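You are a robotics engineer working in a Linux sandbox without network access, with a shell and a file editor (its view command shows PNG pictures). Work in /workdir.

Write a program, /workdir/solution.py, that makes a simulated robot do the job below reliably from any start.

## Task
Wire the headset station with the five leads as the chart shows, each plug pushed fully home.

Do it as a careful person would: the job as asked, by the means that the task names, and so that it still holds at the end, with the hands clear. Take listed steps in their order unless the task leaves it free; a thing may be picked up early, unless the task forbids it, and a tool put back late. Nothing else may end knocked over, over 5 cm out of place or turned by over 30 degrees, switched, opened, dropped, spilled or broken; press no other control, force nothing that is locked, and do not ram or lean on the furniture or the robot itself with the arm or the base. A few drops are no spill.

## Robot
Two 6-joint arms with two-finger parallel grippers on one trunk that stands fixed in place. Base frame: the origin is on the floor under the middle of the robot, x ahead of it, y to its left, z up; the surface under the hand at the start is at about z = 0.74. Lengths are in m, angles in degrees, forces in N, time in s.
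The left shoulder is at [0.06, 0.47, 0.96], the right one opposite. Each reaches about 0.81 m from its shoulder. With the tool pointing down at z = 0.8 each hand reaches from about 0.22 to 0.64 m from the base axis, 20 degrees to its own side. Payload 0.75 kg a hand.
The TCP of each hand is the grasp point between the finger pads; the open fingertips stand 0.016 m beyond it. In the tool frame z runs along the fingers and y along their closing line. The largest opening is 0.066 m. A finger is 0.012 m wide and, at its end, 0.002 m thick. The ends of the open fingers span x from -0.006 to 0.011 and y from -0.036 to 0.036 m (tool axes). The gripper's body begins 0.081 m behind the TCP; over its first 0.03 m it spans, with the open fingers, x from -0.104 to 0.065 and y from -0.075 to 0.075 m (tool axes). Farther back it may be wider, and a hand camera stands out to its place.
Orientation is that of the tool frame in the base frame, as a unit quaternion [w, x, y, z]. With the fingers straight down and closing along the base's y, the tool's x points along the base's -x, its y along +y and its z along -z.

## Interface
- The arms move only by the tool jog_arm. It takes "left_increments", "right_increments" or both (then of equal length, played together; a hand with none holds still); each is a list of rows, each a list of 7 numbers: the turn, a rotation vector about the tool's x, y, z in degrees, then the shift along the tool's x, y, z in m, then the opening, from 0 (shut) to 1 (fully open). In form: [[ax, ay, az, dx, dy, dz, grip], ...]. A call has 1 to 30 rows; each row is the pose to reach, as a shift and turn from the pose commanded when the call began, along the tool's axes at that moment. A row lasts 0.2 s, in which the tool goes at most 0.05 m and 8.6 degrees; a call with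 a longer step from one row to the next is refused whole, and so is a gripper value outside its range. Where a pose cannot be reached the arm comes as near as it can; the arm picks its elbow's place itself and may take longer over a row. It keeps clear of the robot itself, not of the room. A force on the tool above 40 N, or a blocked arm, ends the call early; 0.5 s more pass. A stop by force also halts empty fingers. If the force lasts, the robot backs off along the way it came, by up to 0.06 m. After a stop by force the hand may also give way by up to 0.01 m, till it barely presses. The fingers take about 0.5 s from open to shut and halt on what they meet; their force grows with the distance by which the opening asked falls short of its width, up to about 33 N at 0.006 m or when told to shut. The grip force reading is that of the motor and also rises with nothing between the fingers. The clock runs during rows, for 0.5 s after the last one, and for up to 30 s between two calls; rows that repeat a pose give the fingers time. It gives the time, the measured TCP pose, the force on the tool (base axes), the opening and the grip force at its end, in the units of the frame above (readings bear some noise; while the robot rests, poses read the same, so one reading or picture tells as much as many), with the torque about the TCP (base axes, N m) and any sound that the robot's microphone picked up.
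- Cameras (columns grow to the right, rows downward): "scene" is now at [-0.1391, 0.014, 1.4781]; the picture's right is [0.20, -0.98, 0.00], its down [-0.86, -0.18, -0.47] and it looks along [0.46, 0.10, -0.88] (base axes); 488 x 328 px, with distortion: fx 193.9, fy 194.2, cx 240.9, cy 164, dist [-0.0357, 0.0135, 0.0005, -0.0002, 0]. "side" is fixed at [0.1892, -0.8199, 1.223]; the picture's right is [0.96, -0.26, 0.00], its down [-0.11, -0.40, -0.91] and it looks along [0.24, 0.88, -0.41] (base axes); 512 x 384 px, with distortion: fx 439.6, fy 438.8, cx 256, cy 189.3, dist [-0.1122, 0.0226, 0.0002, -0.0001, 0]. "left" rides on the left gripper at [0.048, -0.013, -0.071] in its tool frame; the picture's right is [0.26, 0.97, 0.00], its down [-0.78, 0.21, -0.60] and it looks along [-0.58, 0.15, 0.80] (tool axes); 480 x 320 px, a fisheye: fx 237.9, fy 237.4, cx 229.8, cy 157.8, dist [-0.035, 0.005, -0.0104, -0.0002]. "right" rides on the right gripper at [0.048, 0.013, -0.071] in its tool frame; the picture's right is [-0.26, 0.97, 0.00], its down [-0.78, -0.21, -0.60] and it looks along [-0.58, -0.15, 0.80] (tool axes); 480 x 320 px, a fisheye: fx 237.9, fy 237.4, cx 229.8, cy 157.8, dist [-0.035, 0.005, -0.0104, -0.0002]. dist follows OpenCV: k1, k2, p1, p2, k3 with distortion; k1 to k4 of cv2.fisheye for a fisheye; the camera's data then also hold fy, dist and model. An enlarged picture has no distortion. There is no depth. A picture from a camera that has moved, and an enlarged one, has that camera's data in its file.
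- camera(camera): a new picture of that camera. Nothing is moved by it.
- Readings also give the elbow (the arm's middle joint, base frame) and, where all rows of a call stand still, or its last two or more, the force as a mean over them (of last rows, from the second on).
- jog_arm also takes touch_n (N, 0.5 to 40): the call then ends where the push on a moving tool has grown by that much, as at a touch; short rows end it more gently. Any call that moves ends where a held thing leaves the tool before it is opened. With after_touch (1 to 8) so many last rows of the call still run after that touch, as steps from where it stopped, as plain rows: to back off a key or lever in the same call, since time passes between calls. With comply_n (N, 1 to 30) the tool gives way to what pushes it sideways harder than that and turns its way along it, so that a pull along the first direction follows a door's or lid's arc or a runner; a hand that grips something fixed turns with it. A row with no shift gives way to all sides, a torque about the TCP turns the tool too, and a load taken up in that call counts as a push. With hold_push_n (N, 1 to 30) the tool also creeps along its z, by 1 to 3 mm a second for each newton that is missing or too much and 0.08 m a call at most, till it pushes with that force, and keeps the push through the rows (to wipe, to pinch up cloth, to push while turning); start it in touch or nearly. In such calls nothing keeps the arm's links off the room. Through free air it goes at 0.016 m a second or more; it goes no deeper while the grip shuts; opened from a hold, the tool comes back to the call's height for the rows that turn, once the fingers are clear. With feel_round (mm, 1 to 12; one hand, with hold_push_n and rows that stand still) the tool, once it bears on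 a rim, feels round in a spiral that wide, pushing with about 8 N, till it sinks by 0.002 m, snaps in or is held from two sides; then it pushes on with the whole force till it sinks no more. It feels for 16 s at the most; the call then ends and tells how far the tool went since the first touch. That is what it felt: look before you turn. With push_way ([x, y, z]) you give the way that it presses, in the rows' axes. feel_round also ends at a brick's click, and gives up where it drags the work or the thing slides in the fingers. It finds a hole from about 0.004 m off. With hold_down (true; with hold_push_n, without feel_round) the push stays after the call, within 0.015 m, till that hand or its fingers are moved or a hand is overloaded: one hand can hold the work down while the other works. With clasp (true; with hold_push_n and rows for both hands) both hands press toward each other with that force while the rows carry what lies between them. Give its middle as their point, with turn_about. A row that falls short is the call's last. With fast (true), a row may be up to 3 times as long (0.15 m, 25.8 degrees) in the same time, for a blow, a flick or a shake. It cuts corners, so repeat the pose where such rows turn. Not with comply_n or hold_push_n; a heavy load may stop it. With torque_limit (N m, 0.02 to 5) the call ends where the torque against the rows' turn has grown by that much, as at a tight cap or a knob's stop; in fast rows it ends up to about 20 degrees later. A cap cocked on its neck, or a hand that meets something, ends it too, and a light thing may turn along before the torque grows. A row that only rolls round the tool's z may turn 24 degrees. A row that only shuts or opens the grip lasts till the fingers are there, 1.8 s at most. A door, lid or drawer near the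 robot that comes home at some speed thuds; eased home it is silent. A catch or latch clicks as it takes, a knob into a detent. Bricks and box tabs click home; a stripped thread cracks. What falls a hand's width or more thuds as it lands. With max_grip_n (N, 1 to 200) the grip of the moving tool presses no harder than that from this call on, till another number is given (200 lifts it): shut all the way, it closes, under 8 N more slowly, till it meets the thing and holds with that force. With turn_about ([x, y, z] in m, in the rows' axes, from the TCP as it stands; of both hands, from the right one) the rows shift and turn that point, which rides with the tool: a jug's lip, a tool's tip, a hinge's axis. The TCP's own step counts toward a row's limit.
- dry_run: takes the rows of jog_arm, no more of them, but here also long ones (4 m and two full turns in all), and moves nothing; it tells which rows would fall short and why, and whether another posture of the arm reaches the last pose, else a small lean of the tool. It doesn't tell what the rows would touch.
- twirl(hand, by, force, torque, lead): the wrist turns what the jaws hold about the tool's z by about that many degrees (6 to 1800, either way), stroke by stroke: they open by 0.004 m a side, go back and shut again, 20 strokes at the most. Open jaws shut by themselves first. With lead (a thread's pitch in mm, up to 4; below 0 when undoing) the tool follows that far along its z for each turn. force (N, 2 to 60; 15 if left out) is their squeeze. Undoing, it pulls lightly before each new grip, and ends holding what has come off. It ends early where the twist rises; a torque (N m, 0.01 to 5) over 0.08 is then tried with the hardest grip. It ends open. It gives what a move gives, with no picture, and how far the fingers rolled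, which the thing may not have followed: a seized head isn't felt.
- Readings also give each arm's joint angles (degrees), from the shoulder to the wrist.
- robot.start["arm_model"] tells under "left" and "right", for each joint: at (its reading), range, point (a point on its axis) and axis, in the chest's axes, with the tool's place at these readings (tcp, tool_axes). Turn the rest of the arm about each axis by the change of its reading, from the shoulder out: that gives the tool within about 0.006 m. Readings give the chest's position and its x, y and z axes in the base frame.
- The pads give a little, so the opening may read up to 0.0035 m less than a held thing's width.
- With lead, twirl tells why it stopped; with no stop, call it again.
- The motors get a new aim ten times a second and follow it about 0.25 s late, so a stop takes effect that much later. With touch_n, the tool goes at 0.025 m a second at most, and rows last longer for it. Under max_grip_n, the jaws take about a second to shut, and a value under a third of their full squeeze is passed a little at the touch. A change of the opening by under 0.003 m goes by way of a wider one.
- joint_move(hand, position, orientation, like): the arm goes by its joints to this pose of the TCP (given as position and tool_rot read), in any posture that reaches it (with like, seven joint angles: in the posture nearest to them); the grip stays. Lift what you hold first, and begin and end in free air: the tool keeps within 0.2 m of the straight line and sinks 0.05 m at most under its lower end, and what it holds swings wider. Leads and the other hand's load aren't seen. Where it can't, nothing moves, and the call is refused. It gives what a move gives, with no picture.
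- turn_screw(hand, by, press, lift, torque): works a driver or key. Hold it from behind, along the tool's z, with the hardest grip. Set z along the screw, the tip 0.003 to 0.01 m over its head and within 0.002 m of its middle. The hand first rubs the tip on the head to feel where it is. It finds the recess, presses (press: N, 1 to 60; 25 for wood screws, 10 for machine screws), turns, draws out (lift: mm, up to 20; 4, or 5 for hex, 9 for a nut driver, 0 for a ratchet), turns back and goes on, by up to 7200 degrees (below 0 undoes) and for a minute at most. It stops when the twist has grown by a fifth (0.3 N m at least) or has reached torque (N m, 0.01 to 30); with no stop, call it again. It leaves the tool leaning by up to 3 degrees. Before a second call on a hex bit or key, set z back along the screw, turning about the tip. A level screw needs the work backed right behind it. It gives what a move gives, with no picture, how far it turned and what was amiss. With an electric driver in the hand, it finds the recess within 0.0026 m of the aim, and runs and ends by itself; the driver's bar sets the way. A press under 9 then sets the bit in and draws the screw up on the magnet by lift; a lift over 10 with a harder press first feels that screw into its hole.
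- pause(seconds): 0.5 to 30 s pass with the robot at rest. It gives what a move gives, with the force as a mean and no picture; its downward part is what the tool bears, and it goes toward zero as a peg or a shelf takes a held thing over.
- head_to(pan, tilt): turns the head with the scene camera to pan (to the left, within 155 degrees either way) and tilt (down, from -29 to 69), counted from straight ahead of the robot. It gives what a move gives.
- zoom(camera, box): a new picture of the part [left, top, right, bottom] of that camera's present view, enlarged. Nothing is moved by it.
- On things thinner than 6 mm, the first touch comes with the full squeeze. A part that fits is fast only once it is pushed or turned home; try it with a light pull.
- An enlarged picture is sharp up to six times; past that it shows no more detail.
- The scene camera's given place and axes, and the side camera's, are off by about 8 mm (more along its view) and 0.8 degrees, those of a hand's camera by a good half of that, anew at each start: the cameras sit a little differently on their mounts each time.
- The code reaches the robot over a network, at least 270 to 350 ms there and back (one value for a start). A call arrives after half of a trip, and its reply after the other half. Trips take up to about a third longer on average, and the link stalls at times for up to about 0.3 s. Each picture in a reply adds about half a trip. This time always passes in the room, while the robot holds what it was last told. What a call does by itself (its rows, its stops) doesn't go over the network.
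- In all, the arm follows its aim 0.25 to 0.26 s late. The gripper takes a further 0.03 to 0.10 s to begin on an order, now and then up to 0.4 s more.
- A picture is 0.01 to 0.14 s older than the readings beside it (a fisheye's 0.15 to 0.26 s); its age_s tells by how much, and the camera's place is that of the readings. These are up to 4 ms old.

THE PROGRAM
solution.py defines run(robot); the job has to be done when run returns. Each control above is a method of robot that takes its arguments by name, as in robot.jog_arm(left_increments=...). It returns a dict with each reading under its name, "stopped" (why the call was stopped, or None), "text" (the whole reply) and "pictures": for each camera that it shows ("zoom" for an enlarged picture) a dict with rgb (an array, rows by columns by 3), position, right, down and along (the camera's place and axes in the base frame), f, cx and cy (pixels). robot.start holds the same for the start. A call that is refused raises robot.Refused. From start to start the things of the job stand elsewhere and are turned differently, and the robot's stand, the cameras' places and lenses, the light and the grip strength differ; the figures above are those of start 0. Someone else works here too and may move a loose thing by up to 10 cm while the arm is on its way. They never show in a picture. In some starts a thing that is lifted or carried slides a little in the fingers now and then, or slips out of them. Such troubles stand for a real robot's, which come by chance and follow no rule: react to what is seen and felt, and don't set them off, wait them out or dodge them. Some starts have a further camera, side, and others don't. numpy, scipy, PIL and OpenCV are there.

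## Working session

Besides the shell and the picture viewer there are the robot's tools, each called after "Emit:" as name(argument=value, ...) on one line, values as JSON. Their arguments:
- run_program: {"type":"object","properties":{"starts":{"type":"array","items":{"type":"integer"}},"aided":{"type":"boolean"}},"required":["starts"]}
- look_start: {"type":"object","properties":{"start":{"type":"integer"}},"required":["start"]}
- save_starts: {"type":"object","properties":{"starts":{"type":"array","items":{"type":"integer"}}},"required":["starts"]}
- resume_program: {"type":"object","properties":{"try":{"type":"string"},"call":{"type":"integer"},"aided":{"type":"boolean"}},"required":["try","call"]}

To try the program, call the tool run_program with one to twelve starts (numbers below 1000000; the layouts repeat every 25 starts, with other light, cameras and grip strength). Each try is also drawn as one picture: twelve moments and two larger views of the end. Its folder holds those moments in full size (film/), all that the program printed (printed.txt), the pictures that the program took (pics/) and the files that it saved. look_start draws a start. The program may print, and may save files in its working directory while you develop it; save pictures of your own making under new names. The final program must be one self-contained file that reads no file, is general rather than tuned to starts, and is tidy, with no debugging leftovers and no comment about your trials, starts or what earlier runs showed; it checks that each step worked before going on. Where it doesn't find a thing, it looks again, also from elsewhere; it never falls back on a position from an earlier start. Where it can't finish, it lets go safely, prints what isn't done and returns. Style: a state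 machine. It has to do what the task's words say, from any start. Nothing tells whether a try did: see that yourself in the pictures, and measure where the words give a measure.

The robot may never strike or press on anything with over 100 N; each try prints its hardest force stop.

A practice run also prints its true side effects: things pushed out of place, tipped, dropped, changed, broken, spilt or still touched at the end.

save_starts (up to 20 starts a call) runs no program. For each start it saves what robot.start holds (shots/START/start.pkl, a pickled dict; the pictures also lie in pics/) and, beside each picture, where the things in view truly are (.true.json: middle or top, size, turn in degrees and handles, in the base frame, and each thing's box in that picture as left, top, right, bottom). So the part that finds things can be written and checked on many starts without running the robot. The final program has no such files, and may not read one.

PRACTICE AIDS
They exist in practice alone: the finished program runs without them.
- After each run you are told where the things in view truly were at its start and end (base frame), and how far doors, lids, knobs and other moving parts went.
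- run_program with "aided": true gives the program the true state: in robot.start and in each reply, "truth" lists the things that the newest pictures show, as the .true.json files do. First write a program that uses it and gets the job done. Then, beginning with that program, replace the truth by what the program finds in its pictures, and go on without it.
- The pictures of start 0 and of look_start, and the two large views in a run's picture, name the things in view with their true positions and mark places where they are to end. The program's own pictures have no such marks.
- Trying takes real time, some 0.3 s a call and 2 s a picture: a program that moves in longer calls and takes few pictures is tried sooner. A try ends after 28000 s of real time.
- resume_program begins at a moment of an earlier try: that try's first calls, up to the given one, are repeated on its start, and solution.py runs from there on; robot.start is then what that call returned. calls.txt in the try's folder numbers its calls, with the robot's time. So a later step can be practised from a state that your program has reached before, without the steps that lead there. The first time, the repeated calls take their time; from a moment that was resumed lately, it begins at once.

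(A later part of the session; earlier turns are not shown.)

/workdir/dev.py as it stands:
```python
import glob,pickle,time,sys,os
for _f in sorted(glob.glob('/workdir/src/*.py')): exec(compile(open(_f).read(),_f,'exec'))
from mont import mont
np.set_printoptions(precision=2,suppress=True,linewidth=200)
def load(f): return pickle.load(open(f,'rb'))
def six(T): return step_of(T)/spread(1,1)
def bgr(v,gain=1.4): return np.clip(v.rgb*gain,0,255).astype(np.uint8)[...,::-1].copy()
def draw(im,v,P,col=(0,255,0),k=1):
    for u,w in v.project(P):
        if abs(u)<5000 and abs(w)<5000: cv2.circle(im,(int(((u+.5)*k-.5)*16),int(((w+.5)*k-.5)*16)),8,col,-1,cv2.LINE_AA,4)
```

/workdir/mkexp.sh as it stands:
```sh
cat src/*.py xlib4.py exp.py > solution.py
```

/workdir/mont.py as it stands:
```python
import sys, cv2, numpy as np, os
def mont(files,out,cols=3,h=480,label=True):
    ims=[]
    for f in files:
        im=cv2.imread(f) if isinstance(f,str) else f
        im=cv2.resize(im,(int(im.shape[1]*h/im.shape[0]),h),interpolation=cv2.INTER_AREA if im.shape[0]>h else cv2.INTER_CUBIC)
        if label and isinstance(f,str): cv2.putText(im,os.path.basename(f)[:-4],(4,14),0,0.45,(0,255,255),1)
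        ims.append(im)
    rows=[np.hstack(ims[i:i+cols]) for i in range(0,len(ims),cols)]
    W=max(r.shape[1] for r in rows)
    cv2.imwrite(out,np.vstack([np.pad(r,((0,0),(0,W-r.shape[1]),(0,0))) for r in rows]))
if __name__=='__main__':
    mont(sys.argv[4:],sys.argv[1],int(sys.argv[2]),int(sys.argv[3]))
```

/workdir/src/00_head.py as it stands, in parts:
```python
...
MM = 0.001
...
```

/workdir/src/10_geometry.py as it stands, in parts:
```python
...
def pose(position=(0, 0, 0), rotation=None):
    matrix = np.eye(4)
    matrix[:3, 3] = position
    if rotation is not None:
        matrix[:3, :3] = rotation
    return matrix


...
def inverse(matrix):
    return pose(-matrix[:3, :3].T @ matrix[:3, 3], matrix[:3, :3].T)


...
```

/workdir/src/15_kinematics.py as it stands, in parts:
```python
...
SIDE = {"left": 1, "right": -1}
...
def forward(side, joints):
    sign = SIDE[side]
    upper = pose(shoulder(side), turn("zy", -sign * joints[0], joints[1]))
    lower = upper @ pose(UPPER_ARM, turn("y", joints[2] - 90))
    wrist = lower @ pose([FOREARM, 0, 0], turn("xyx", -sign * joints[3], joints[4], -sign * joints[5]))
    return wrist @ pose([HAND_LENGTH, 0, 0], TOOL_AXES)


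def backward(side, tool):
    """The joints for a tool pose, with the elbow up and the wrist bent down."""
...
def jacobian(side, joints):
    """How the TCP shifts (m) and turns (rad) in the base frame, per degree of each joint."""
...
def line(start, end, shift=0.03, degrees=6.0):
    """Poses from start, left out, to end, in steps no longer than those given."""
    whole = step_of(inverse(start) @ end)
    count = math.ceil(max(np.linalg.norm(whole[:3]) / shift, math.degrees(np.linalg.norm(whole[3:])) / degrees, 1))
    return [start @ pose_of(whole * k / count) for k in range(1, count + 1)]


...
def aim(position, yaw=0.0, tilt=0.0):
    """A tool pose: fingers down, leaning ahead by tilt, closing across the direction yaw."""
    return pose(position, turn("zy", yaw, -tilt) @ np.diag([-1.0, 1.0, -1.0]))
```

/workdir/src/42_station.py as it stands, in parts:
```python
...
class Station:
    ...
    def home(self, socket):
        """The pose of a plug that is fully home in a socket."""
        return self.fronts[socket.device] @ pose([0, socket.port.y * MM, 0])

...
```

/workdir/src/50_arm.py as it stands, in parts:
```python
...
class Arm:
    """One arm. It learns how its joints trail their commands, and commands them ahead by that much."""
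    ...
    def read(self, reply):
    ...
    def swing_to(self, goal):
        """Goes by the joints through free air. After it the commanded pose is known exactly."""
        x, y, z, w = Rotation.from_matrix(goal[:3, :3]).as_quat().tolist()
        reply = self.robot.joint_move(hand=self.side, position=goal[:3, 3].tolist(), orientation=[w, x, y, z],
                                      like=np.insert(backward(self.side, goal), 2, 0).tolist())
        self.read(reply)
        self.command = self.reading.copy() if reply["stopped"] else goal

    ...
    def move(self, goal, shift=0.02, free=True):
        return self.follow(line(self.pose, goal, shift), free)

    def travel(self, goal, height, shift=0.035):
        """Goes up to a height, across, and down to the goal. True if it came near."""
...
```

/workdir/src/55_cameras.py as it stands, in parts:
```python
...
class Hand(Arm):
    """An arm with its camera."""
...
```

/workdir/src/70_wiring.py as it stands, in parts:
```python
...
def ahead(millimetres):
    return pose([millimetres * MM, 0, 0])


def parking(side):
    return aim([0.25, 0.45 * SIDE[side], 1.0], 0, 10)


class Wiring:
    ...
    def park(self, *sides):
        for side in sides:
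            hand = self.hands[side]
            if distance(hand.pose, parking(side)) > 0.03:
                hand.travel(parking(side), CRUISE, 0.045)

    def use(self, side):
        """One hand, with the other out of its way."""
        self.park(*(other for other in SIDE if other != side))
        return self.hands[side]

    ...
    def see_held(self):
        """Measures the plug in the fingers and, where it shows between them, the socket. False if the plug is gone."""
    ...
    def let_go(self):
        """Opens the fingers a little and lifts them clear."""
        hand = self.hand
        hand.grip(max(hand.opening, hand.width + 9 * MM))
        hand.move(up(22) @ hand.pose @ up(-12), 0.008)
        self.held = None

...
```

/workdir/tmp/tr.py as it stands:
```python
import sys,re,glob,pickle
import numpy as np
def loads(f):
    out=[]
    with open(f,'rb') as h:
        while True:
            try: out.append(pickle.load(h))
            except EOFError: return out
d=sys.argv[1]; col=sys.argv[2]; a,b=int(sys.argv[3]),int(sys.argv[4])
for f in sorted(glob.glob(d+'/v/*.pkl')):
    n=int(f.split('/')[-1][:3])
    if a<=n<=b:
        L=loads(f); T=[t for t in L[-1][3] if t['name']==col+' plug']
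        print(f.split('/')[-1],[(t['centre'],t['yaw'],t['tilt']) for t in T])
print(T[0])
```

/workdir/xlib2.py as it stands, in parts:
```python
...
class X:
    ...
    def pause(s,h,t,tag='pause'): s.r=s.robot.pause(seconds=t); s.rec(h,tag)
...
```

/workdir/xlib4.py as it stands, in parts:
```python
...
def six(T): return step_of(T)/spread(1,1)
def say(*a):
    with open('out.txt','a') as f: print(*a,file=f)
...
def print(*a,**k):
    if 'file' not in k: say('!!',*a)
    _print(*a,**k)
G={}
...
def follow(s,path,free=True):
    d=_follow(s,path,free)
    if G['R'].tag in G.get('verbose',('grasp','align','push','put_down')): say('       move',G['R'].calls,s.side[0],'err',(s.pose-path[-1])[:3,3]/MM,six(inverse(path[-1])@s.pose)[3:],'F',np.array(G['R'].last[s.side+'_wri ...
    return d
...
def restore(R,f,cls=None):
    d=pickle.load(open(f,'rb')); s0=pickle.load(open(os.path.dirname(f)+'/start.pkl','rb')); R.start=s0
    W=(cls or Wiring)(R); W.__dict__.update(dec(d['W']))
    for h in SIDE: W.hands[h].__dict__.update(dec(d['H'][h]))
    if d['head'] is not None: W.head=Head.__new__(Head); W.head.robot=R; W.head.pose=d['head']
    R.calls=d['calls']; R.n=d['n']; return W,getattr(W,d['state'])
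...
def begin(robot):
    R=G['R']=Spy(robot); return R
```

View /workdir/tmp/m.png

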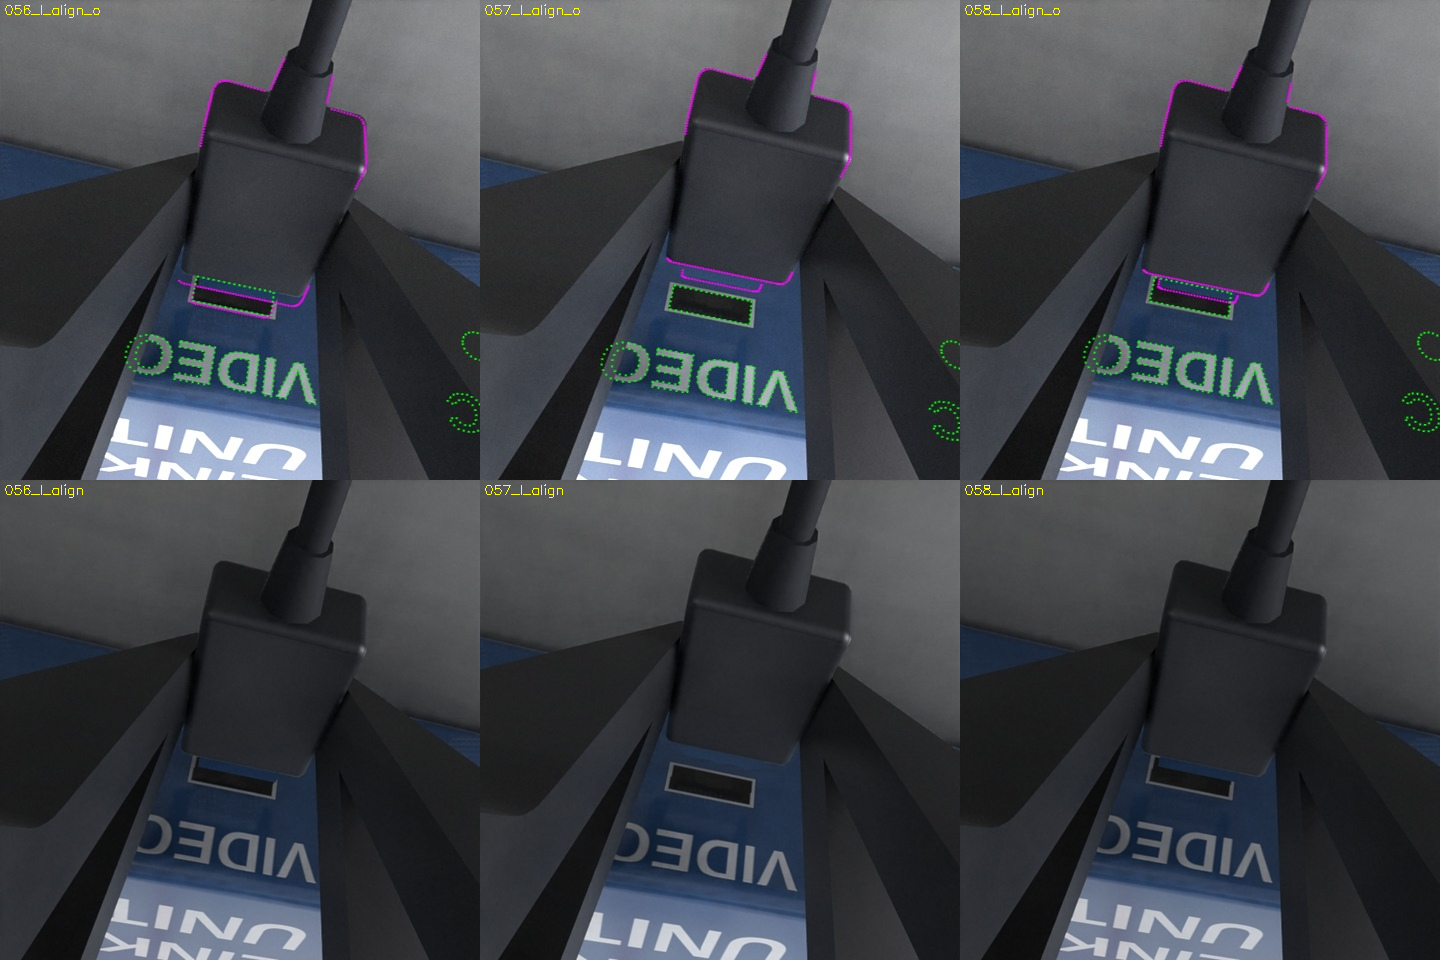

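```bash
cd /workdir; cat > exp.py <<'EOF'
def feel(W,N=20,r=3,rows=5):
    hand=W.hand; R=W.robot; home=W.station.home(W.socket)
    way=hand.pose[:3,:3].T@home[:3,0]
    t0=R.last['clock']
    rep=R.jog_arm(**{hand.side+'_increments':[[0,0,0,0,0,0,0.0]]*rows},hold_push_n=N,feel_round=r,push_way=way.tolist())
    hand.read(rep); hand.command=hand.reading.copy()
    say(rep['text']); say('dt',rep['clock']-t0,'plug rel home',six(inverse(home)@hand.pose@W.held))
def run(robot):
    R=begin(robot); W,state=restore(R,'/workdir/runs/016_start3/s/176.pkl'); R.tag='push'
    hand=W.hand; plug=W.socket.plug; home=W.station.home(W.socket)
    for off in ((0,0),(2,0),(0,2),(-2,-2),(0,-2.5)):
        hand.follow(line(hand.pose,home@pose([(-plug.tip[0]-12)*MM,off[0]*MM,off[1]*MM])@inverse(W.held),0.003))
        hand.follow(line(hand.pose,home@pose([(-plug.tip[0]-1)*MM,off[0]*MM,off[1]*MM])@inverse(W.held),0.003))
        say('=== off',off,six(inverse(home)@hand.pose@W.held))
        feel(W)
        hand.move(ahead(-30)@hand.pose,0.004,False)
        W.see_held()
EOF
sh mkexp.sh
```

```text
(no output)
```

Emit:
resume_program(try="016_start3", call=176, aided=true)

```text
start 3: the program ran to its end; ended at 508 s after 26 calls; force stops 3, the hardest at 40 N; side effects: st black lead b is still touched; picture: runs/017_start3/film.png
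truly, at the start (base frame, m): white lead middle [0.266, 0.097, 0.743]; white plug middle [0.356, 0.147, 0.744], turned -75.0 degrees; white plug middle [0.372, 0.101, 0.745], turned -75.0 degrees; red lead middle [0.295, -0.215, 0.743]; red plug middle [0.387, -0.164, 0.746], turned -74.0 degrees; red plug middle [0.4, -0.21, 0.746], turned -74.0 degrees; black lead middle [0.344, 0.247, 0.743]; black plug middle [0.454, 0.202, 0.745], turned -124.0 degrees; black plug middle [0.427, 0.162, 0.745], turned -124.0 degrees; blue lead middle [0.358, 0.359, 0.743]; blue plug middle [0.463, 0.347, 0.745], turned -110.0 degrees; blue plug middle [0.447, 0.302, 0.745], turned -110.0 degrees; yellow lead middle [0.306, 0.036, 0.745]; yellow plug middle [0.408, 0.01, 0.746], turned -118.0 degrees; yellow plug middle [0.385, -0.033, 0.746], turned -118.0 degrees; wiring chart middle [0.728, 0.001, 0.873], turned -82.0 degrees
truly, at the end (base frame, m): white lead middle [0.271, 0.089, 0.743]; white plug middle [0.368, 0.122, 0.744], turned -78.0 degrees; white plug middle [0.372, 0.101, 0.745], turned -74.0 degrees; red lead middle [0.295, -0.215, 0.743]; red plug middle [0.387, -0.164, 0.746], turned -74.0 degrees; red plug middle [0.4, -0.21, 0.746], turned -74.0 degrees; black lead middle [0.474, 0.103, 0.816]; black plug middle [0.465, -0.015, 0.751], turned 173.0 degrees; black plug middle [0.527, 0.116, 0.81], turned -87.0 degrees; blue lead middle [0.358, 0.359, 0.743]; blue plug middle [0.463, 0.347, 0.745], turned -110.0 degrees; blue plug middle [0.447, 0.302, 0.745], turned -110.0 degrees; yellow lead middle [0.374, -0.221, 0.756]; yellow plug middle [0.473, -0.162, 0.768], turned -90.0 degrees; yellow plug middle [0.473, -0.28, 0.768], turned -90.0 degrees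; wiring chart middle [0.728, 0.001, 0.873], turned -82.0 degrees
```

```bash
cd /workdir; cut -c1-420 runs/017_start3/out.txt | grep -v -e '^right_' -e '^chest' -e 'elbow' -e '^head' -e 'tool_rot' -e 'joint angles' -e moment
```

```text
       move 177 l err [-1.1 -0.  -1.2] [-0.   0.1 -0.1] F [ 0.2 -1.  -2.3] w 19.9
       move 178 l err [ 0.9  0.8 -0. ] [0.  0.1 0. ] F [ 1.5 -0.6 -1.1] w 19.9
=== off (0, 0) [-9.2  0.9 -0.  -0.   0.1 -0. ]
   >> 179 jog_arm stopped in row 5 (left hand): the force on the tool passed its limit at 40 N (the readings are from after the stop); the commanded pose is now the measured one ['heard: snap', 'stopped in row 5 (left hand): the force on the tool passed its limit at 40 N (the readings are from after the stop); the commanded pose is now the measured one']
clock: 393.6
left_position: [0.4711, 0.0906, 0.7829]
left_wrist_force: [-1.2, 1.4, 1.9]
left_mean force: [-16.51, 13.39, 0.75]
left_width: 0.0199
left_grasp_force: 30.2
left joints allow a turn about the tool's z of: [220.0, -120.0]
the left tool went since the first touch: [0.0063, 0.0001, -0.0003]
heard: snap
stops so far: 1, the hardest at 40 N
stopped in row 5 (left hand): the force on the tool passed its limit at 40 N (the readings are from after the stop); the commanded pose is now the measured one
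dt 3.5 plug rel home [ 0.3  0.1  0.2  0.6  1.8 -0.1]
   >> 180 jog_arm None ['heard: pop']
       move 180 l err [ 4.1 -3.1 13.9] [ 1.3 -1.5 -0.3] F [-4.7  5.6 -2.3] w 19.9
     held 59 HDMI 0.92 154 d [-0.1  0.  -0.8  0.2  3.3 -0.3] sg [0.2 0.1 0.2 0.5 0.4 0.2] OK
     face 59 link unit VIDEO 1.00 328 d [ 1.  -0.7  0.7 -0.   0.  -0. ] sg [0.5 0.2 0.3 0.8 1.6 1.5] at [490.2  88.8 770.1  -0.    0.   -3.5]
       move 182 l err [ 2.9 -3.7  6.9] [ 0.8 -0.8 -0.1] F [-0.8  0.6 -4.5] w 19.9
       move 183 l err [ 1.4 -4.   8.3] [ 0.8 -0.9 -0.2] F [ 4.3 -6.  -3.1] w 19.9
=== off (2, 0) [-8.1 -2.1  8.6 -0.9 -0.9 -0.1]
clock: 421.1
left_position: [0.5437, 0.0966, 0.8208]
left_wrist_force: [-8.9, 9.5, 0.8]
left_mean force: [-16.02, 5.48, -0.67]
left_width: 0.0197
left_grasp_force: 30.1
left joints allow a turn about the tool's z of: [220.0, -130.0]
the left tool went since the first touch: [0.082, 0.0105, 0.0272]
stops so far: 1, the hardest at 40 N
dt 18.200000000000045 plug rel home [72.6 10.7 38.5 -1.7 -0.6 -0.1]
       move 185 l err [2.8 0.1 8.3] [ 0.3 -0.6 -0.3] F [-3.4  4.2 -1.2] w 19.7
     held 60 HDMI 0.59 65 d [ 5.4  0.3 -4.6  0.2  8.4  1.2] sg [0.5 0.1 0.3 0.8 0.6 0.4] NO
     face 60 link unit VIDEO 0.00 0 d [0. 0. 0. 0. 0. 0.] sg [inf inf inf inf inf inf] at [490.2  88.8 770.1   0.   -0.   -3.5]
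       move 188 l err [ 4.2 -1.   9.9] [ 0.7 -1.  -0.3] F [-0.3  1.1  1.6] w 19.7
       move 189 l err [ 1.6  2.6 -1.7] [-0.1  0.2 -0.2] F [ 6.5 -6.  -2.2] w 19.7
=== off (0, 2) [-8.6  2.8  0.2  0.1  0.2  0.2]
   >> 190 jog_arm stopped in row 5 (left hand): the force on the tool passed its limit at 40 N (the readings are from after the stop); the commanded pose is now the measured one ['stopped in row 5 (left hand): the force on the tool passed its limit at 40 N (the readings are from after the stop); the commanded pose is now the measured one']
clock: 447.7
left_position: [0.4779, 0.0886, 0.795]
left_wrist_force: [-4.0, 5.1, -0.5]
left_mean force: [-16.71, 3.74, -0.35]
left_width: 0.0197
left_grasp_force: 29.8
left joints allow a turn about the tool's z of: [220.0, -120.0]
the left tool went since the first touch: [0.0008, 0.001, 0.0038]
stops so far: 2, the hardest at 40 N
stopped in row 5 (left hand): the force on the tool passed its limit at 40 N (the readings are from after the stop); the commanded pose is now the measured one
dt 11.800000000000011 plug rel home [ 6.4 -1.2 11.2  0.   3.9 -0.9]
       move 191 l err [ 0.8 -2.2  5.7] [ 0.4 -0.6 -0. ] F [ 2.8 -4.2 -0.3] w 19.7
     held 61 HDMI 0.64 70 d [ 0.4 -0.2 -1.8  1.3 14.9 -0.4] sg [0.5 0.1 0.2 0.7 0.5 0.4] OK
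     face 61 link unit VIDEO 0.34 103 d [ 0.8 -0.6  0.6 -0.   0.   0. ] sg [1.3 0.8 0.7 3.4 3.9 5.9] at [490.9  88.2 770.6  -0.    0.   -3.4]
       move 193 l err [ 1.1 -1.5  3.7] [ 0.2 -0.5 -0.1] F [ 1.4 -1.1 -2.7] w 19.7
       move 194 l err [ 0.5 -1.1  1. ] [ 0.1 -0.3 -0.1] F [ 2.7 -4.5 -3.4] w 19.7
=== off (-2, -2) [-9.3 -3.1 -0.8 -0.2 -0.3  0. ]
clock: 476.1
left_position: [0.4745, 0.0859, 0.7883]
left_wrist_force: [-22.3, 5.8, -5.0]
left_mean force: [-16.04, 2.54, 1.49]
left_width: 0.0197
left_grasp_force: 30.1
left joints allow a turn about the tool's z of: [250.0, -90.0]
the left tool went since the first touch: [0.0004, 0.0021, 0.0014]
stops so far: 2, the hardest at 40 N
dt 18.600000000000023 plug rel home [ 7.2 -4.5  8.8  0.   1.9 -1. ]
       move 196 l err [24.5 11.7 20.1] [ 0.3 -2.7 -0.9] F [ 0.8 -3.7 -0.6] w 19.7
     held 62 HDMI 0.47 64 d [ 5.9 -0.4 -4.4 -1.4 -8.5 -0.1] sg [0.4 0.2 0.5 1.3 1.7 0.8] NO
     face 62 link unit VIDEO 0.71 154 d [-0.6  2.8  0.1  0.9 -0.1  0.2] sg [0.2 0.1 0.1 0.2 0.7 0.3] at [489.7  91.6 770.2   0.9  -0.1  -3.3]
       move 198 l err [28.3 11.1 26.1] [ 0.4 -3.4 -1.8] F [ 1.9 -1.1  1.3] w 19.7
   >> 199 jog_arm stopped in row 14 (left hand): the force on the tool passed its limit at 40 N (the readings are from after the stop); the commanded pose is now the measured one ['stopped in row 14 (left hand): the force on the tool passed its limit at 40 N (the readings are from after the stop); the commanded pose is now the measured one']
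       move 199 l err [24.3 10.3 31. ] [-0.2 -3.6 -1.3] F [-2.2  1.4  4.2] w 19.7
=== off (0, -2.5) [14.1 12.2 30.  -0.6 -3.6  1.2]
clock: 503.6
left_position: [0.5615, 0.119, 0.8138]
left_wrist_force: [-6.1, 4.9, 3.8]
left_mean force: [-11.11, 3.47, 5.2]
left_width: 0.0197
left_grasp_force: 29.9
left joints allow a turn about the tool's z of: [250.0, -90.0]
the left tool went since the first touch: [0.0774, 0.0198, 0.0053]
stops so far: 3, the hardest at 40 N
dt 15.600000000000023 plug rel home [93.6 31.6 37.1 -1.  -5.2  0.8]
       move 201 l err [-1.7 -0.6  0.2] [ 0.1 -0.2  0. ] F [-3.5  3.9  1.5] w 19.7
     held 63 HDMI 0.68 70 d [ 4.7 -1.2 -3.9 -2.2 12.5 -0.8] sg [12.   4.5  2.   1.7  4.3  8.4] OK
     face 63 link unit VIDEO 0.00 0 d [0. 0. 0. 0. 0. 0.] sg [inf inf inf inf inf inf] at [489.7  91.6 770.2   0.   -0.   -3.5]
```

```bash
cd /workdir; cat >> xlib4.py <<'EOF'
_play=Arm.play
def play(s,poses):
    d=_play(s,poses); r=G['R'].last
    with open('moves.pkl','ab') as f: pickle.dump(dict(call=G['R'].calls,tag=G['R'].tag,side=s.side,ok=d,cmd=backward(s.side,s.command),q=s.joints,F=r[s.side+'_wrist_force'],M=r[s.side+'_moment'],mean=r.get(s.side+'_mean force')),f)
    return d
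Arm.play=play
EOF
cat > exp.py <<'EOF'
def run(robot):
    R=begin(robot); W,state=restore(R,'/workdir/runs/016_start3/s/176.pkl'); R.tag='push'
    hand=W.hand; plug=W.socket.plug; home=W.station.home(W.socket)
    rng=np.random.default_rng(0)
    def wiggle(h,n):
        q0=backward(h.side,h.command)
        for k in range(n):
            d=rng.uniform(-1,1,6)*[.3,.8,.5,.3,.4,.4]
            h.play([forward(h.side,q0+d)]*4)
        h.play([forward(h.side,q0)]*3)
    hand.move(ahead(-25)@hand.pose,0.004); R.tag='free'; wiggle(hand,14)
    R.tag='push'; hand.move(home@ahead(-25)@inverse(W.held),0.004); hand.move(home@ahead(-13)@inverse(W.held),0.003);hand.move(home@ahead(-4)@inverse(W.held),0.002,False); hand.move(home@ahead(5)@inverse(W.held),0.002,False)
    R.tag='seated'; wiggle(hand,10)
    W.let_go(); W.park('left')
    for side in SIDE:
        h=W.use(side)
        for p,t in (([0.5,0.0,0.85],42),([0.45,0.25*SIDE[side],0.85],15)):
            R.tag='go'; h.travel(aim(p,0,t),0.86); R.tag='free%d'%t; wiggle(h,12)
EOF
sh mkexp.sh
```

```text
(no output)
```

Emit:
resume_program(try="016_start3", call=176, aided=true)

```text
start 3: the program ran to its end; ended at 557 s after 91 calls; force stops 0; side effects: none; picture: runs/018_start3/film.png
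truly, at the start (base frame, m): white lead middle [0.266, 0.097, 0.743]; white plug middle [0.356, 0.147, 0.744], turned -75.0 degrees; white plug middle [0.372, 0.101, 0.745], turned -75.0 degrees; red lead middle [0.295, -0.215, 0.743]; red plug middle [0.387, -0.164, 0.746], turned -74.0 degrees; red plug middle [0.4, -0.21, 0.746], turned -74.0 degrees; black lead middle [0.344, 0.247, 0.743]; black plug middle [0.454, 0.202, 0.745], turned -124.0 degrees; black plug middle [0.427, 0.162, 0.745], turned -124.0 degrees; blue lead middle [0.358, 0.359, 0.743]; blue plug middle [0.463, 0.347, 0.745], turned -110.0 degrees; blue plug middle [0.447, 0.302, 0.745], turned -110.0 degrees; yellow lead middle [0.306, 0.036, 0.745]; yellow plug middle [0.408, 0.01, 0.746], turned -118.0 degrees; yellow plug middle [0.385, -0.033, 0.746], turned -118.0 degrees; wiring chart middle [0.728, 0.001, 0.873], turned -82.0 degrees
truly, at the end (base frame, m): white lead middle [0.271, 0.089, 0.742]; white plug middle [0.368, 0.122, 0.744], turned -78.0 degrees; white plug middle [0.372, 0.101, 0.745], turned -74.0 degrees; red lead middle [0.295, -0.215, 0.743]; red plug middle [0.387, -0.164, 0.746], turned -74.0 degrees; red plug middle [0.4, -0.21, 0.746], turned -74.0 degrees; black lead middle [0.351, 0.09, 0.754]; black plug middle [0.425, 0.0, 0.746], turned -141.0 degrees; black plug middle [0.468, 0.09, 0.769], turned -90.0 degrees; blue lead middle [0.358, 0.359, 0.743]; blue plug middle [0.463, 0.347, 0.745], turned -110.0 degrees; blue plug middle [0.447, 0.302, 0.745], turned -110.0 degrees; yellow lead middle [0.374, -0.221, 0.756]; yellow plug middle [0.473, -0.162, 0.768], turned -90.0 degrees; yellow plug middle [0.473, -0.28, 0.768], turned -90.0 degrees;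 wiring chart middle [0.728, 0.001, 0.873], turned -82.0 degrees
```

```bash
cd /workdir; cat >> dev.py <<'EOF'
def loads(f):
    out=[]
    with open(f,'rb') as h:
        while True:
            try: out.append(pickle.load(h))
            except EOFError: return out
EOF
cat > tmp/k.py <<'EOF'
exec(open('dev.py').read())
D=loads(sys.argv[1]+'/moves.pkl')
for key in sorted({(d['side'],d['tag']) for d in D}):
    S=[d for d in D if (d['side'],d['tag'])==key]
    if len(S)<8: continue
    lag=np.array([d['cmd']-d['q'] for d in S])
    tau=np.array([(jacobian(d['side'],d['q'])*180/np.pi).T@np.r_[d['mean'] or d['F'],d['M']] for d in S])
    print(key,len(S),'q',S[0]['q'])
    for j in range(6):
        A=np.stack([lag[:,j],np.ones(len(S))],1); c,res,*_=np.linalg.lstsq(A,-tau[:,j],rcond=None)
        print('   j%d K %.3f Nm/deg  zero at lag %.2f  rms %.3f  lag range %.2f..%.2f tau %.2f..%.2f'%(j,c[0],-c[1]/c[0],np.std(A@c+tau[:,j]),lag[:,j].min(),lag[:,j].max(),-tau[:,j].max(),-tau[:,j].min()))
EOF
python3 tmp/k.py runs/018_start3; grep -A12 -n 'move' runs/018_start3/out.txt | head -20
```

```text
('left', 'free') 15 q [ 50.68  41.78  82.62 -19.2   46.62  59.  ]
   j0 K 1.378 Nm/deg  zero at lag -0.00  rms 0.306  lag range -0.23..0.08 tau -0.51..0.76
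   j1 K 1.777 Nm/deg  zero at lag -1.13  rms 0.794  lag range -2.19..-0.65 tau -2.21..1.40
   j2 K 3.410 Nm/deg  zero at lag -0.16  rms 1.268  lag range -0.86..0.19 tau -2.85..2.11
   j3 K -0.037 Nm/deg  zero at lag -0.98  rms 0.135  lag range -0.44..0.11 tau -0.24..0.20
   j4 K 1.408 Nm/deg  zero at lag -0.21  rms 0.823  lag range -0.51..0.06 tau -1.31..1.49
   j5 K 0.120 Nm/deg  zero at lag 0.05  rms 0.043  lag range -0.20..0.43 tau -0.07..0.07
('left', 'free15') 14 q [ 33.44  21.48 104.29 -12.02  45.11  40.5 ]
   j0 K 1.197 Nm/deg  zero at lag 0.02  rms 0.296  lag range -0.28..0.18 tau -0.73..0.63
   j1 K 0.815 Nm/deg  zero at lag -0.48  rms 0.843  lag range -2.00..0.12 tau -1.94..1.16
   j2 K 4.952 Nm/deg  zero at lag -0.36  rms 1.388  lag range -0.84..0.11 tau -3.35..2.83
   j3 K -0.252 Nm/deg  zero at lag -0.40  rms 0.144  lag range -0.36..0.22 tau -0.39..0.17
   j4 K 2.006 Nm/deg  zero at lag -0.14  rms 0.853  lag range -0.59..0.23 tau -1.94..1.36
   j5 K 0.085 Nm/deg  zero at lag 0.08  rms 0.040  lag range -0.31..0.37 tau -0.07..0.08
('left', 'free42') 13 q [ 56.67  54.37  52.6  -41.11  57.22  74.4 ]
   j0 K -1.487 Nm/deg  zero at lag -0.12  rms 0.859  lag range -0.19..0.19 tau -1.88..0.85
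   j1 K 0.640 Nm/deg  zero at lag -0.22  rms 0.951  lag range -2.40..-1.03 tau -2.58..0.68
   j2 K 2.238 Nm/deg  zero at lag -0.69  rms 1.617  lag range -1.46..0.06 tau -2.71..3.17
   j3 K -1.016 Nm/deg  zero at lag -0.23  rms 0.259  lag range -0.38..0.12 tau -0.60..0.35
   j4 K 1.762 Nm/deg  zero at lag -0.14  rms 1.379  lag range -0.36..0.40 tau -1.55..2.96
   j5 K 0.021 Nm/deg  zero at lag -0.27  rms 0.040  lag range -0.31..0.25 tau -0.09..0.05
('left', 'seated') 14 q [ 47.34  46.8   72.93 -16.49  50.82  52.8 ]
   j0 K 1.712 Nm/deg  zero at lag 0.01  rms 0.455  lag range -0.54..0.45 tau -1.25..0.59
   j1 K 4.603 Nm/deg  zero at lag -1.07  rms 1.995  lag range -1.82..-0.64 tau -6.21..4.39
   j2 K 5.819 Nm/deg  zero at lag -0.19  rms 2.084  lag range -1.18..0.45 tau -8.19..1.52
   j3 K 0.937 Nm/deg  zero at lag -0.02  rms 0.158  lag range -0.76..-0.10 tau -0.79..0.09
   j4 K 2.801 Nm/deg  zero at lag 0.04  rms 1.313  lag range -1.20..0.11 tau -4.47..0.92
   j5 K 0.174 Nm/deg  zero at lag 0.11  rms 0.053  lag range -0.58..0.39 tau -0.17..0.05
('right', 'free15') 13 q [ 32.31  20.97 103.92  -9.3   43.72  38.  ]
   j0 K 0.391 Nm/deg  zero at lag 0.03  rms 0.173  lag range -0.22..0.23 tau -0.40..0.27
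   j1 K 1.289 Nm/deg  zero at lag -0.98  rms 0.733  lag range -1.87..-0.51 tau -1.75..1.20
   j2 K 4.782 Nm/deg  zero at lag -0.23  rms 0.939  lag range -0.68..0.23 tau -2.63..2.55
   j3 K 0.170 Nm/deg  zero at lag -0.08  rms 0.092  lag range -0.47..0.14 tau -0.14..0.15
   j4 K 2.097 Nm/deg  zero at lag -0.22  rms 0.623  lag range -0.60..0.31 tau -1.62..1.65
   j5 K 0.000 Nm/deg  zero at lag 7.67  rms 0.037  lag range -0.08..0.56 tau -0.05..0.07
('right', 'free42') 13 q [ 56.37  53.66  53.37 -39.71  55.3   74.6 ]
   j0 K 1.274 Nm/deg  zero at lag 0.06  rms 0.898  lag range -0.16..0.18 tau -1.53..1.32
   j1 K 1.319 Nm/deg  zero at lag -1.33  rms 1.102  lag range -2.74..-1.17 tau -2.37..1.36
   j2 K 1.212 Nm/deg  zero at lag 0.11  rms 1.948  lag range -0.51..0.26 tau -3.08..3.05
   j3 K 0.131 Nm/deg  zero at lag 0.50  rms 0.216  lag range -0.66..0.11 tau -0.41..0.26
   j4 K 1.399 Nm/deg  zero at lag -0.26  rms 1.281  lag range -0.41..0.12 tau -1.72..2.16
   j5 K 0.108 Nm/deg  zero at lag -0.08  rms 0.030  lag range -0.24..0.56 tau -0.08..0.06
1:       move 177 l err [-1.3 -0.5 -0.1] [ 0.1 -0.   0.3] F [-1.2  1.4 -3.4] w 19.9
2:       move 193 l err [0.6 0.7 0.3] [ 0.2  0.1 -0.2] F [ 4.9 -5.8  0. ] w 19.9
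3:       move 194 l err [-0.1  1.   0.5] [-0.   0.1 -0. ] F [ 1.5 -1.8 -0.5] w 19.9
4:       move 195 l err [-2.8 -0.1 -0.3] [-0.2  0.4 -0. ] F [-3.4  3.3 -2.5] w 19.9
5:       move 196 l err [-7.6  0.1 -0.2] [-0.6  1.1 -0.2] F [-9.2  5.9  3.9] w 19.9
6-   >> 199 jog_arm None ['heard: snap']
```

```bash
cd /workdir; cat > tmp/k.py <<'EOF'
exec(open('dev.py').read())
D=loads(sys.argv[1]+'/moves.pkl')
for key in sorted({(d['side'],d['tag']) for d in D}):
    S=[d for d in D if (d['side'],d['tag'])==key][:-1]
    if len(S)<8: continue
    lag=np.array([d['cmd']-d['q'] for d in S]); F=np.array([d['mean'] or d['F'] for d in S]); M=np.array([d['M'] for d in S])
    J=jacobian(key[0],S[0]['q'])*180/np.pi
    print(key,len(S),'q',S[0]['q'])
    for name,cols in (('3',[0,1,2]),('6',[0,1,2,3,4])):
        P=np.zeros((3,6)); P[:,cols]=np.linalg.pinv(J[:3,cols].T)
        A=np.vstack([np.hstack([P[:,cols]*l[cols],np.eye(3)]) for l in lag]); c=np.linalg.lstsq(A,-F.ravel(),rcond=None)[0]
        print('  ',name,'K',c[:-3],'c',c[-3:],'rms %.2f of %.2f'%(np.std(A@c+F.ravel()),np.std(F-F.mean(0))))
    if key==('left','free'):
        for l,f,m in zip(lag,F,M): print('     ',l,f,m,J[:3,:3].T@-f)
EOF
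python3 tmp/k.py runs/018_start3
```

```text
('left', 'free') 14 q [ 50.68  41.78  82.62 -19.2   46.62  59.  ]
   3 K [0.83 1.4  1.95] c [ 1.69 -1.75 -3.53] rms 2.30 of 2.78
   6 K [0.78 2.01 3.82 1.34 4.84] c [ 0.01  0.15 -3.81] rms 1.97 of 2.78
      [-0.05 -1.84 -0.86 -0.13  0.06 -0.19] [-0.74  1.06 -2.54] [0.15 0.15 0.09] [ 0.11 -1.57 -1.18]
      [-0.08 -1.1  -0.28 -0.18 -0.06  0.08] [-1.27  1.31 -0.82] [-0.14 -0.17 -0.06] [ 0.01 -0.75 -0.89]
      [ 0.07 -2.19 -0.1  -0.44 -0.03  0.41] [ 1.35 -2.27 -3.75] [-0.23 -0.19 -0.11] [-0.33 -1.52 -0.12]
      [-0.23 -1.54 -0.76 -0.06  0.04 -0.2 ] [ 0.15 -1.1  -1.42] [0.23 0.22 0.11] [-0.35 -0.58 -0.06]
      [-0.01 -1.6   0.19  0.03 -0.13  0.1 ] [ 4.18 -5.11 -1.96] [-0.17 -0.19 -0.13] [-0.32  0.13  1.82]
      [ 0.04 -1.57 -0.6  -0.42 -0.29  0.43] [-1.55  2.26 -1.98] [0.31 0.13 0.03] [ 0.25 -1.53 -1.54]
      [-0.09 -0.77  0.04 -0.24 -0.22  0.13] [ 3.46 -4.49  1.39] [0.24 0.22 0.13] [-0.36  1.73  2.43]
      [-0.02 -1.66 -0.23 -0.02 -0.51  0.08] [-4.15  4.98 -1.29] [ 0.05 -0.01 -0.04] [ 0.28 -1.82 -2.7 ]
      [-0.17 -0.83  0.1  -0.29 -0.08  0.32] [ 0.66 -1.35  0.59] [-0.26 -0.18 -0.04] [-0.25  0.57  0.69]
      [ 0.02 -1.91 -0.24 -0.18 -0.5   0.22] [ 0.8  -1.47 -2.48] [ 0.12 -0.04  0.  ] [-0.24 -1.02 -0.11]
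      [ 0.02 -1.86 -0.42  0.11 -0.46 -0.19] [-3.46  5.4  -2.17] [-0.08  0.03  0.05] [ 0.7  -2.27 -2.91]
      [-0.1  -0.65 -0.14 -0.17 -0.19  0.22] [-5.23  5.59  1.27] [-0.26 -0.19 -0.12] [ 0.1  -0.68 -2.39]
      [ 0.05 -0.65 -0.    0.02 -0.2   0.17] [-0.36  0.53  2.37] [ 0.02  0.01 -0.02] [0.06 1.14 0.44]
      [ 0.08 -1.43  0.11 -0.04 -0.31  0.01] [ 4.52 -4.42 -0.57] [0.01 0.08 0.07] [0.07 0.81 2.1 ]
('left', 'free15') 13 q [ 33.44  21.48 104.29 -12.02  45.11  40.5 ]
   3 K [1.16 1.55 2.92] c [-0.45  0.34 -2.66] rms 2.34 of 3.09
   6 K [1.14 1.74 5.21 2.49 4.71] c [-2.82  1.55 -2.5 ] rms 2.02 of 3.09
('left', 'free42') 12 q [ 56.67  54.37  52.6  -41.11  57.22  74.4 ]
   3 K [0.78 1.55 1.06] c [ 1.   -0.5  -2.95] rms 4.00 of 4.65
   6 K [ -1.37   2.83   3.92 -14.01   6.72] c [ 0.34  1.23 -6.01] rms 3.13 of 4.65
('left', 'seated') 13 q [ 47.34  46.8   72.93 -16.49  50.82  52.8 ]
   3 K [3.39 1.96 4.85] c [ 0.1  -0.85 -3.59] rms 3.63 of 5.27
   6 K [ 4.29  2.24  8.97 -7.52  3.85] c [-3.99  4.81 -2.29] rms 2.99 of 5.27
('right', 'free15') 12 q [ 32.31  20.97 103.92  -9.3   43.72  38.  ]
   3 K [0.51 1.19 2.81] c [ 0.28  0.1  -2.56] rms 1.64 of 2.48
   6 K [0.75 1.51 3.93 1.65 2.41] c [-0.33 -0.25 -3.  ] rms 1.42 of 2.48
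('right', 'free42') 12 q [ 56.37  53.66  53.37 -39.71  55.3   74.6 ]
   3 K [0.18 1.13 0.15] c [ 4.    4.14 -3.23] rms 4.60 of 4.73
   6 K [2.18 2.42 3.63 4.33 4.16] c [ 2.29  2.38 -6.02] rms 4.46 of 4.73
```

```bash
cd /workdir; awk '/^\[104 /,/^\[149 /' runs/016_start0/out.txt | cut -c1-150 | head -56; python3 tmp/tr.py runs/016_start0 black 35 48 | cut -c1-110
```

```text
[104 t240 r148] grasp black lead, link unit VIDEO Hold(side='left', tilt=42, back=0.55) cost 0.75 spot None lying [473.4 111.7 747.7] 14
       move 105 l err [ 0.3  0.3 -2.1] [-0.1  0.3  0.2] F [ 2.2 -4.8 -3.5] w 43.1
     lying 40 HDMI 0.78 174 [471.  111.3 749.5  -0.4  -1.   14.2] OK true black plug d[ 5.5 -4.7  3.2] yaw -4 tilt 89
     gaps [[1.8, 0.68], [5.0, 0.12]]
       move 107 l err [0.  0.7 1.2] [-0.1  0.2  0. ] F [-1.1  1.3 -0.3] w 28.1
       move 108 l err [ 0.1 -0.5  1.2] [ 0.1  0.2 -0.3] F [-0.3  1.1 -0.5] w 28.1
[109 t252 r154] carry 
[112 t261 r162] align 
     held 41 HDMI 0.87 94 d [-0.2  0.8  0.4 -0.7 -1.8  0.9] sg [0.6 0.2 0.3 0.5 0.5 0.4] OK
     face 41 link unit VIDEO 1.00 299 d [-0.3  0.4 -0.5  0.   0.  -0. ] sg [1.  0.2 0.2 0.5 2.2 2.7] at [537.3 -17.1 773.9   0.    0.   -2.4]
       move 114 l err [-1.1 -0.5  0. ] [0.1 0.2 0.1] F [ 3.3 -4.7 -1.8] w 19.8
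     held 42 HDMI 0.75 87 d [-1.6 -1.5  2.2 -1.  -2.3 -2.6] sg [0.6 0.2 0.3 0.8 0.5 0.5] OK
     face 42 link unit VIDEO 1.00 297 d [ 0.2  1.2 -0.6  0.1  0.  -0.1] sg [0.9 0.3 0.2 0.6 3.4 2.1] at [537.6 -15.9 773.2   0.1   0.   -2.5]
       move 116 l err [-0.2 -0.5 -1. ] [ 0.1  0.  -0. ] F [ 1.9 -3.6 -2. ] w 19.8
       move 117 l err [-0.1 -0.2 -0.3] [ 0.2 -0.  -0.1] F [ 10.4 -16.   -3.6] w 19.8
     held 43 HDMI 0.85 94 d [ 2.5  1.8 -2.5  1.2  1.6  2.8] sg [0.6 0.2 0.3 0.5 0.5 0.5] OK
     face 43 link unit VIDEO 1.00 302 d [ 0.3  0.1  0.8 -0.1  0.1 -0.1] sg [0.8 0.3 0.2 0.5 1.7 1.9] at [537.9 -15.9 774.   -0.1   0.1  -2.5]
       move 119 l err [-0.4  0.8 -1.7] [-0.   0.1  0.1] F [  9.7 -17.9  -3.8] w 19.8
       move 120 l err [ 0.5 -0.3  1.2] [ 0.1 -0.  -0.2] F [  6.8 -13.   -2.8] w 19.8
     held 44 HDMI 0.81 91 d [ 0.4 -0.2  0.4 -0.1 -1.4 -0.6] sg [0.6 0.2 0.3 0.6 0.5 0.4] OK
     face 44 link unit VIDEO 1.00 287 d [-0.1 -0.1 -0.9  0.   0.  -0.1] sg [0.6 0.1 0.1 0.4 3.2 1.1] at [537.8 -16.  773.2   0.    0.   -2.5]
       move 122 l err [ 0.6 -0.2  4.1] [ 0.1 -0.2 -0.3] F [-0.1  0.7  0.6] w 19.8
       move 123 l err [0.2 0.  2.5] [-0.1 -0.   0. ] F [-0.6  1.5 -0.2] w 19.8
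     held 45 HDMI 0.80 90 d [-2.5 -0.8  1.1 -0.8  1.  -1.3] sg [0.7 0.2 0.3 0.6 0.5 0.4] OK
     face 45 link unit VIDEO 1.00 283 d [ 0.1  0.1 -0.2 -0.   0.  -0.1] sg [0.6 0.1 0.2 0.4 3.  1.1] at [537.9 -15.9 772.9  -0.    0.   -2.5]
       move 125 l err [-0.5  0.3 -2.9] [0.1 0.1 0.1] F [  8.7 -14.6  -3.4] w 19.8
       move 126 l err [-0.4  0.9 -3. ] [-0.2  0.1  0.1] F [ 4.2 -7.7 -2.5] w 19.8
[126 t287 r188] push 
       move 127 l err [-3.7 -2.5 -2.9] [0.1 0.3 0.5] F [-4.1  4.6 -2.2] w 19.8
       move 128 l err [0.3 0.4 2. ] [-0.1 -0.1 -0.2] F [ 1.6 -1.2 -1.1] w 19.8
[128 t292 r193] align 
     held 46 HDMI 0.65 73 d [ 2.   0.7 -0.7  0.6 -1.2  1.1] sg [0.8 0.2 0.4 0.6 0.6 0.5] OK
     face 46 link unit VIDEO 1.00 275 d [-0.  -0.6  0.7 -0.   0.1 -0. ] sg [1.1 0.3 0.3 0.5 2.3 2.4] at [537.8 -16.5 773.7  -0.    0.1  -2.4]
       move 130 l err [-0.6 -0.7  0.7] [0.2 0.1 0.2] F [-6.8  9.9 -0.4] w 19.8
     held 47 HDMI 0.89 93 d [ 0.8  0.7 -1.   0.5  1.1  1.1] sg [0.6 0.2 0.3 0.5 0.5 0.4] OK
     face 47 link unit VIDEO 1.00 317 d [-0.1  0.4 -0.6 -0.1  0.1 -0.1] sg [0.7 0.2 0.2 0.6 1.7 1.7] at [537.7 -16.1 773.   -0.1   0.1  -2.5]
[131 t296 r198] push 
       move 132 l err [-0.8  2.  -5.8] [-0.5  0.3  0.3] F [ 4.3 -6.7 -2.5] w 19.8
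       move 133 l err [-8.7 -1.4 -8.5] [-0.4  1.   0.3] F [  2.8 -14.8  -0.2] w 19.8
   >> 134 jog_arm stopped in row 9 (left hand): the force on the tool passed its limit at 40 N (the readings are from after the stop); the commanded p
       move 134 l err [-11.1  -1.5  -8.9] [-0.8  1.4 -0. ] F [-0.9 -1.6  2.2] w 19.8
       move 135 l err [ 2.8 -5.6 17.7] [ 1.4 -1.6 -0.4] F [ 0.5 -2.3 -2.5] w 19.8
[135 t308 r206] align 
     held 48 HDMI 0.81 84 d [-0.2  0.1 -0.1  0.3  0.5  0.3] sg [0.5 0.2 0.3 0.7 0.5 0.9] OK
     face 48 link unit VIDEO 1.00 239 d [ 0.9 -1.2  1.3 -0.1 -0.1 -0.2] sg [0.3 0.1 0.2 0.2 1.2 0.4] at [538.5 -17.3 774.3  -0.1  -0.1  -2.6]
       move 137 l err [ 3.  -4.2 17.3] [ 1.2 -1.3 -0.6] F [  7.5 -11.1   0.2] w 19.8
     held 49 HDMI 0.88 95 d [-0.2 -0.3  0.1 -0.2 -0.1 -0.4] sg [0.6 0.2 0.3 0.5 0.5 0.5] OK
     face 49 link unit VIDEO 1.00 202 d [-0.4  1.5 -0.7  0.   0.  -0. ] sg [0.3 0.2 0.2 0.4 1.4 0.7] at [538.2 -15.8 773.6   0.    0.   -2.5]
       move 139 l err [ 0.9 -0.2  7.4] [ 0.2 -0.6 -0.1] F [ 1.  -0.4 -0.6] w 19.8
       move 140 l err [ 1.4 -1.4  8.5] [ 0.5 -0.6 -0.1] F [-2.9  4.3 -0.6] w 19.8
     held 50 HDMI 0.78 86 d [-0.1 -0.5  0.8 -0.1 -1.5 -0.9] sg [0.6 0.2 0.3 0.6 0.5 0.5] OK
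     face 50 link unit VIDEO 1.00 258 d [-0.3 -0.1 -0.4  0.  -0.  -0.2] sg [0.3 0.1 0.1 0.2 1.1 0.4] at [537.9 -15.8 773.2   0.   -0.   -2.6]
       move 142 l err [0.6 0.9 0.3] [-0.1 -0.2 -0. ] F [-2.2  4.  -2.9] w 19.8
       move 143 l err [ 0.1 -1.9  5.1] [ 0.4 -0.2 -0. ] F [ 4.3 -7.1 -0.1] w 19.8
     held 51 HDMI 0.89 94 d [-2.1 -0.  -0.  -0.2  2.8 -0. ] sg [0.5 0.2 0.3 0.5 0.4 0.4] OK
     face 51 link unit VIDEO 1.00 313 d [-0.   0.4 -0.1  0.2  0.  -0.2] sg [0.5 0.1 0.1 0.3 2.5 0.9] at [537.9 -15.4 773.1   0.2   0.   -2.6]
038_l_sight_socket.pkl [([0.45, 0.112, 0.746], -72.0, 89), ([0.477, 0.096, 0.746], -63.0, 90)]
039_l_sight_plug.pkl [([0.45, 0.112, 0.746], -72.0, 89), ([0.477, 0.096, 0.746], -63.0, 90)]
040_l_grasp.pkl [([0.45, 0.112, 0.746], -72.0, 89), ([0.477, 0.096, 0.746], -63.0, 90)]
041_l_align.pkl [([0.486, -0.009, 0.769], -89.0, 89), ([0.477, 0.095, 0.745], -62.0, 90)]
042_l_align.pkl [([0.503, -0.013, 0.77], -90.0, 87), ([0.477, 0.095, 0.745], -59.0, 90)]
043_l_align.pkl [([0.505, -0.01, 0.767], -88.0, 85), ([0.477, 0.095, 0.745], -59.0, 90)]
044_l_align.pkl [([0.504, -0.011, 0.772], -90.0, 86), ([0.477, 0.095, 0.745], -58.0, 90)]
045_l_align.pkl [([0.503, -0.011, 0.773], -90.0, 85), ([0.477, 0.095, 0.745], -58.0, 90)]
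046_l_align.pkl [([0.489, -0.009, 0.771], -88.0, 86), ([0.477, 0.095, 0.745], -57.0, 90)]
047_l_align.pkl [([0.503, -0.012, 0.771], -90.0, 85), ([0.477, 0.095, 0.745], -57.0, 90)]
048_l_align.pkl [([0.489, -0.015, 0.788], -91.0, 87), ([0.477, 0.095, 0.745], -56.0, 90)]
{'name': 'black plug', 'centre': [0.489, -0.015, 0.788], 'size': [0.021, 0.011, 0.05], 'yaw': -91.0, 'tilt': 8
```

```bash
cd /workdir; cat > exp.py <<'EOF'
def run(robot):
    R=begin(robot); R.tag='push'
    hands={s:Hand(R,s) for s in SIDE}
    for s,h in hands.items(): h.swing_to(parking(s))
    for s,h in hands.items():
        for p,t in (([0.525,-0.016*SIDE[s],0.80],42),([0.52,0.1*SIDE[s],0.80],21)):
            T=aim(p,0,t); h.travel(ahead(-40)@T,0.86)
            say('--',s,p,t,h.joints)
            learn=h.learn; h.learn=lambda *a:None; h.extra_lag*=0
            for k in range(5):
                for x in (-16,0):
                    h.move(ahead(x)@T,0.003); say('                 dq',np.round(backward(s,ahead(x)@T)-h.joints,2).tolist())
                    if k==2: h.read(R.pause(seconds=3)); say('          after pause',(h.pose-ahead(x)@T)[:3,3]/MM)
            h.learn=learn
        h.travel(parking(s),0.86)
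EOF
sh mkexp.sh
```

```text
(no output)
```

Emit:
run_program(starts=[0], aided=true)

```text
start 0: the program ran to its end; ended at 180 s after 56 calls; force stops 0; side effects: none; picture: runs/019_start0/film.png
truly, at the start (base frame, m): white lead middle [0.326, -0.013, 0.744]; white plug middle [0.42, 0.054, 0.745], turned -63.0 degrees; white plug middle [0.427, -0.052, 0.745], turned -91.0 degrees; red lead middle [0.372, -0.286, 0.743]; red plug middle [0.477, -0.287, 0.746], turned -104.0 degrees; red plug middle [0.465, -0.334, 0.746], turned -104.0 degrees; black lead middle [0.359, 0.052, 0.743]; black plug middle [0.45, 0.112, 0.746], turned -72.0 degrees; black plug middle [0.475, 0.098, 0.746], turned -62.0 degrees; blue lead middle [0.263, 0.228, 0.743]; blue plug middle [0.363, 0.262, 0.745], turned -84.0 degrees; blue plug middle [0.368, 0.215, 0.745], turned -84.0 degrees; yellow lead middle [0.329, -0.111, 0.743]; yellow plug middle [0.432, -0.089, 0.746], turned -91.0 degrees; yellow plug middle [0.431, -0.137, 0.746], turned -91.0 degrees
truly, at the end (base frame, m): white lead middle [0.326, -0.013, 0.744]; white plug middle [0.42, 0.054, 0.745], turned -63.0 degrees; white plug middle [0.427, -0.052, 0.745], turned -91.0 degrees; red lead middle [0.372, -0.286, 0.743]; red plug middle [0.477, -0.287, 0.746], turned -104.0 degrees; red plug middle [0.465, -0.334, 0.746], turned -104.0 degrees; black lead middle [0.359, 0.052, 0.743]; black plug middle [0.45, 0.112, 0.746], turned -72.0 degrees; black plug middle [0.475, 0.098, 0.746], turned -62.0 degrees; blue lead middle [0.263, 0.228, 0.743]; blue plug middle [0.363, 0.262, 0.745], turned -84.0 degrees; blue plug middle [0.368, 0.215, 0.745], turned -84.0 degrees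; yellow lead middle [0.329, -0.111, 0.743]; yellow plug middle [0.432, -0.089, 0.746], turned -91.0 degrees; yellow plug middle [0.431, -0.137, 0.746], turned -91.0 degrees
```

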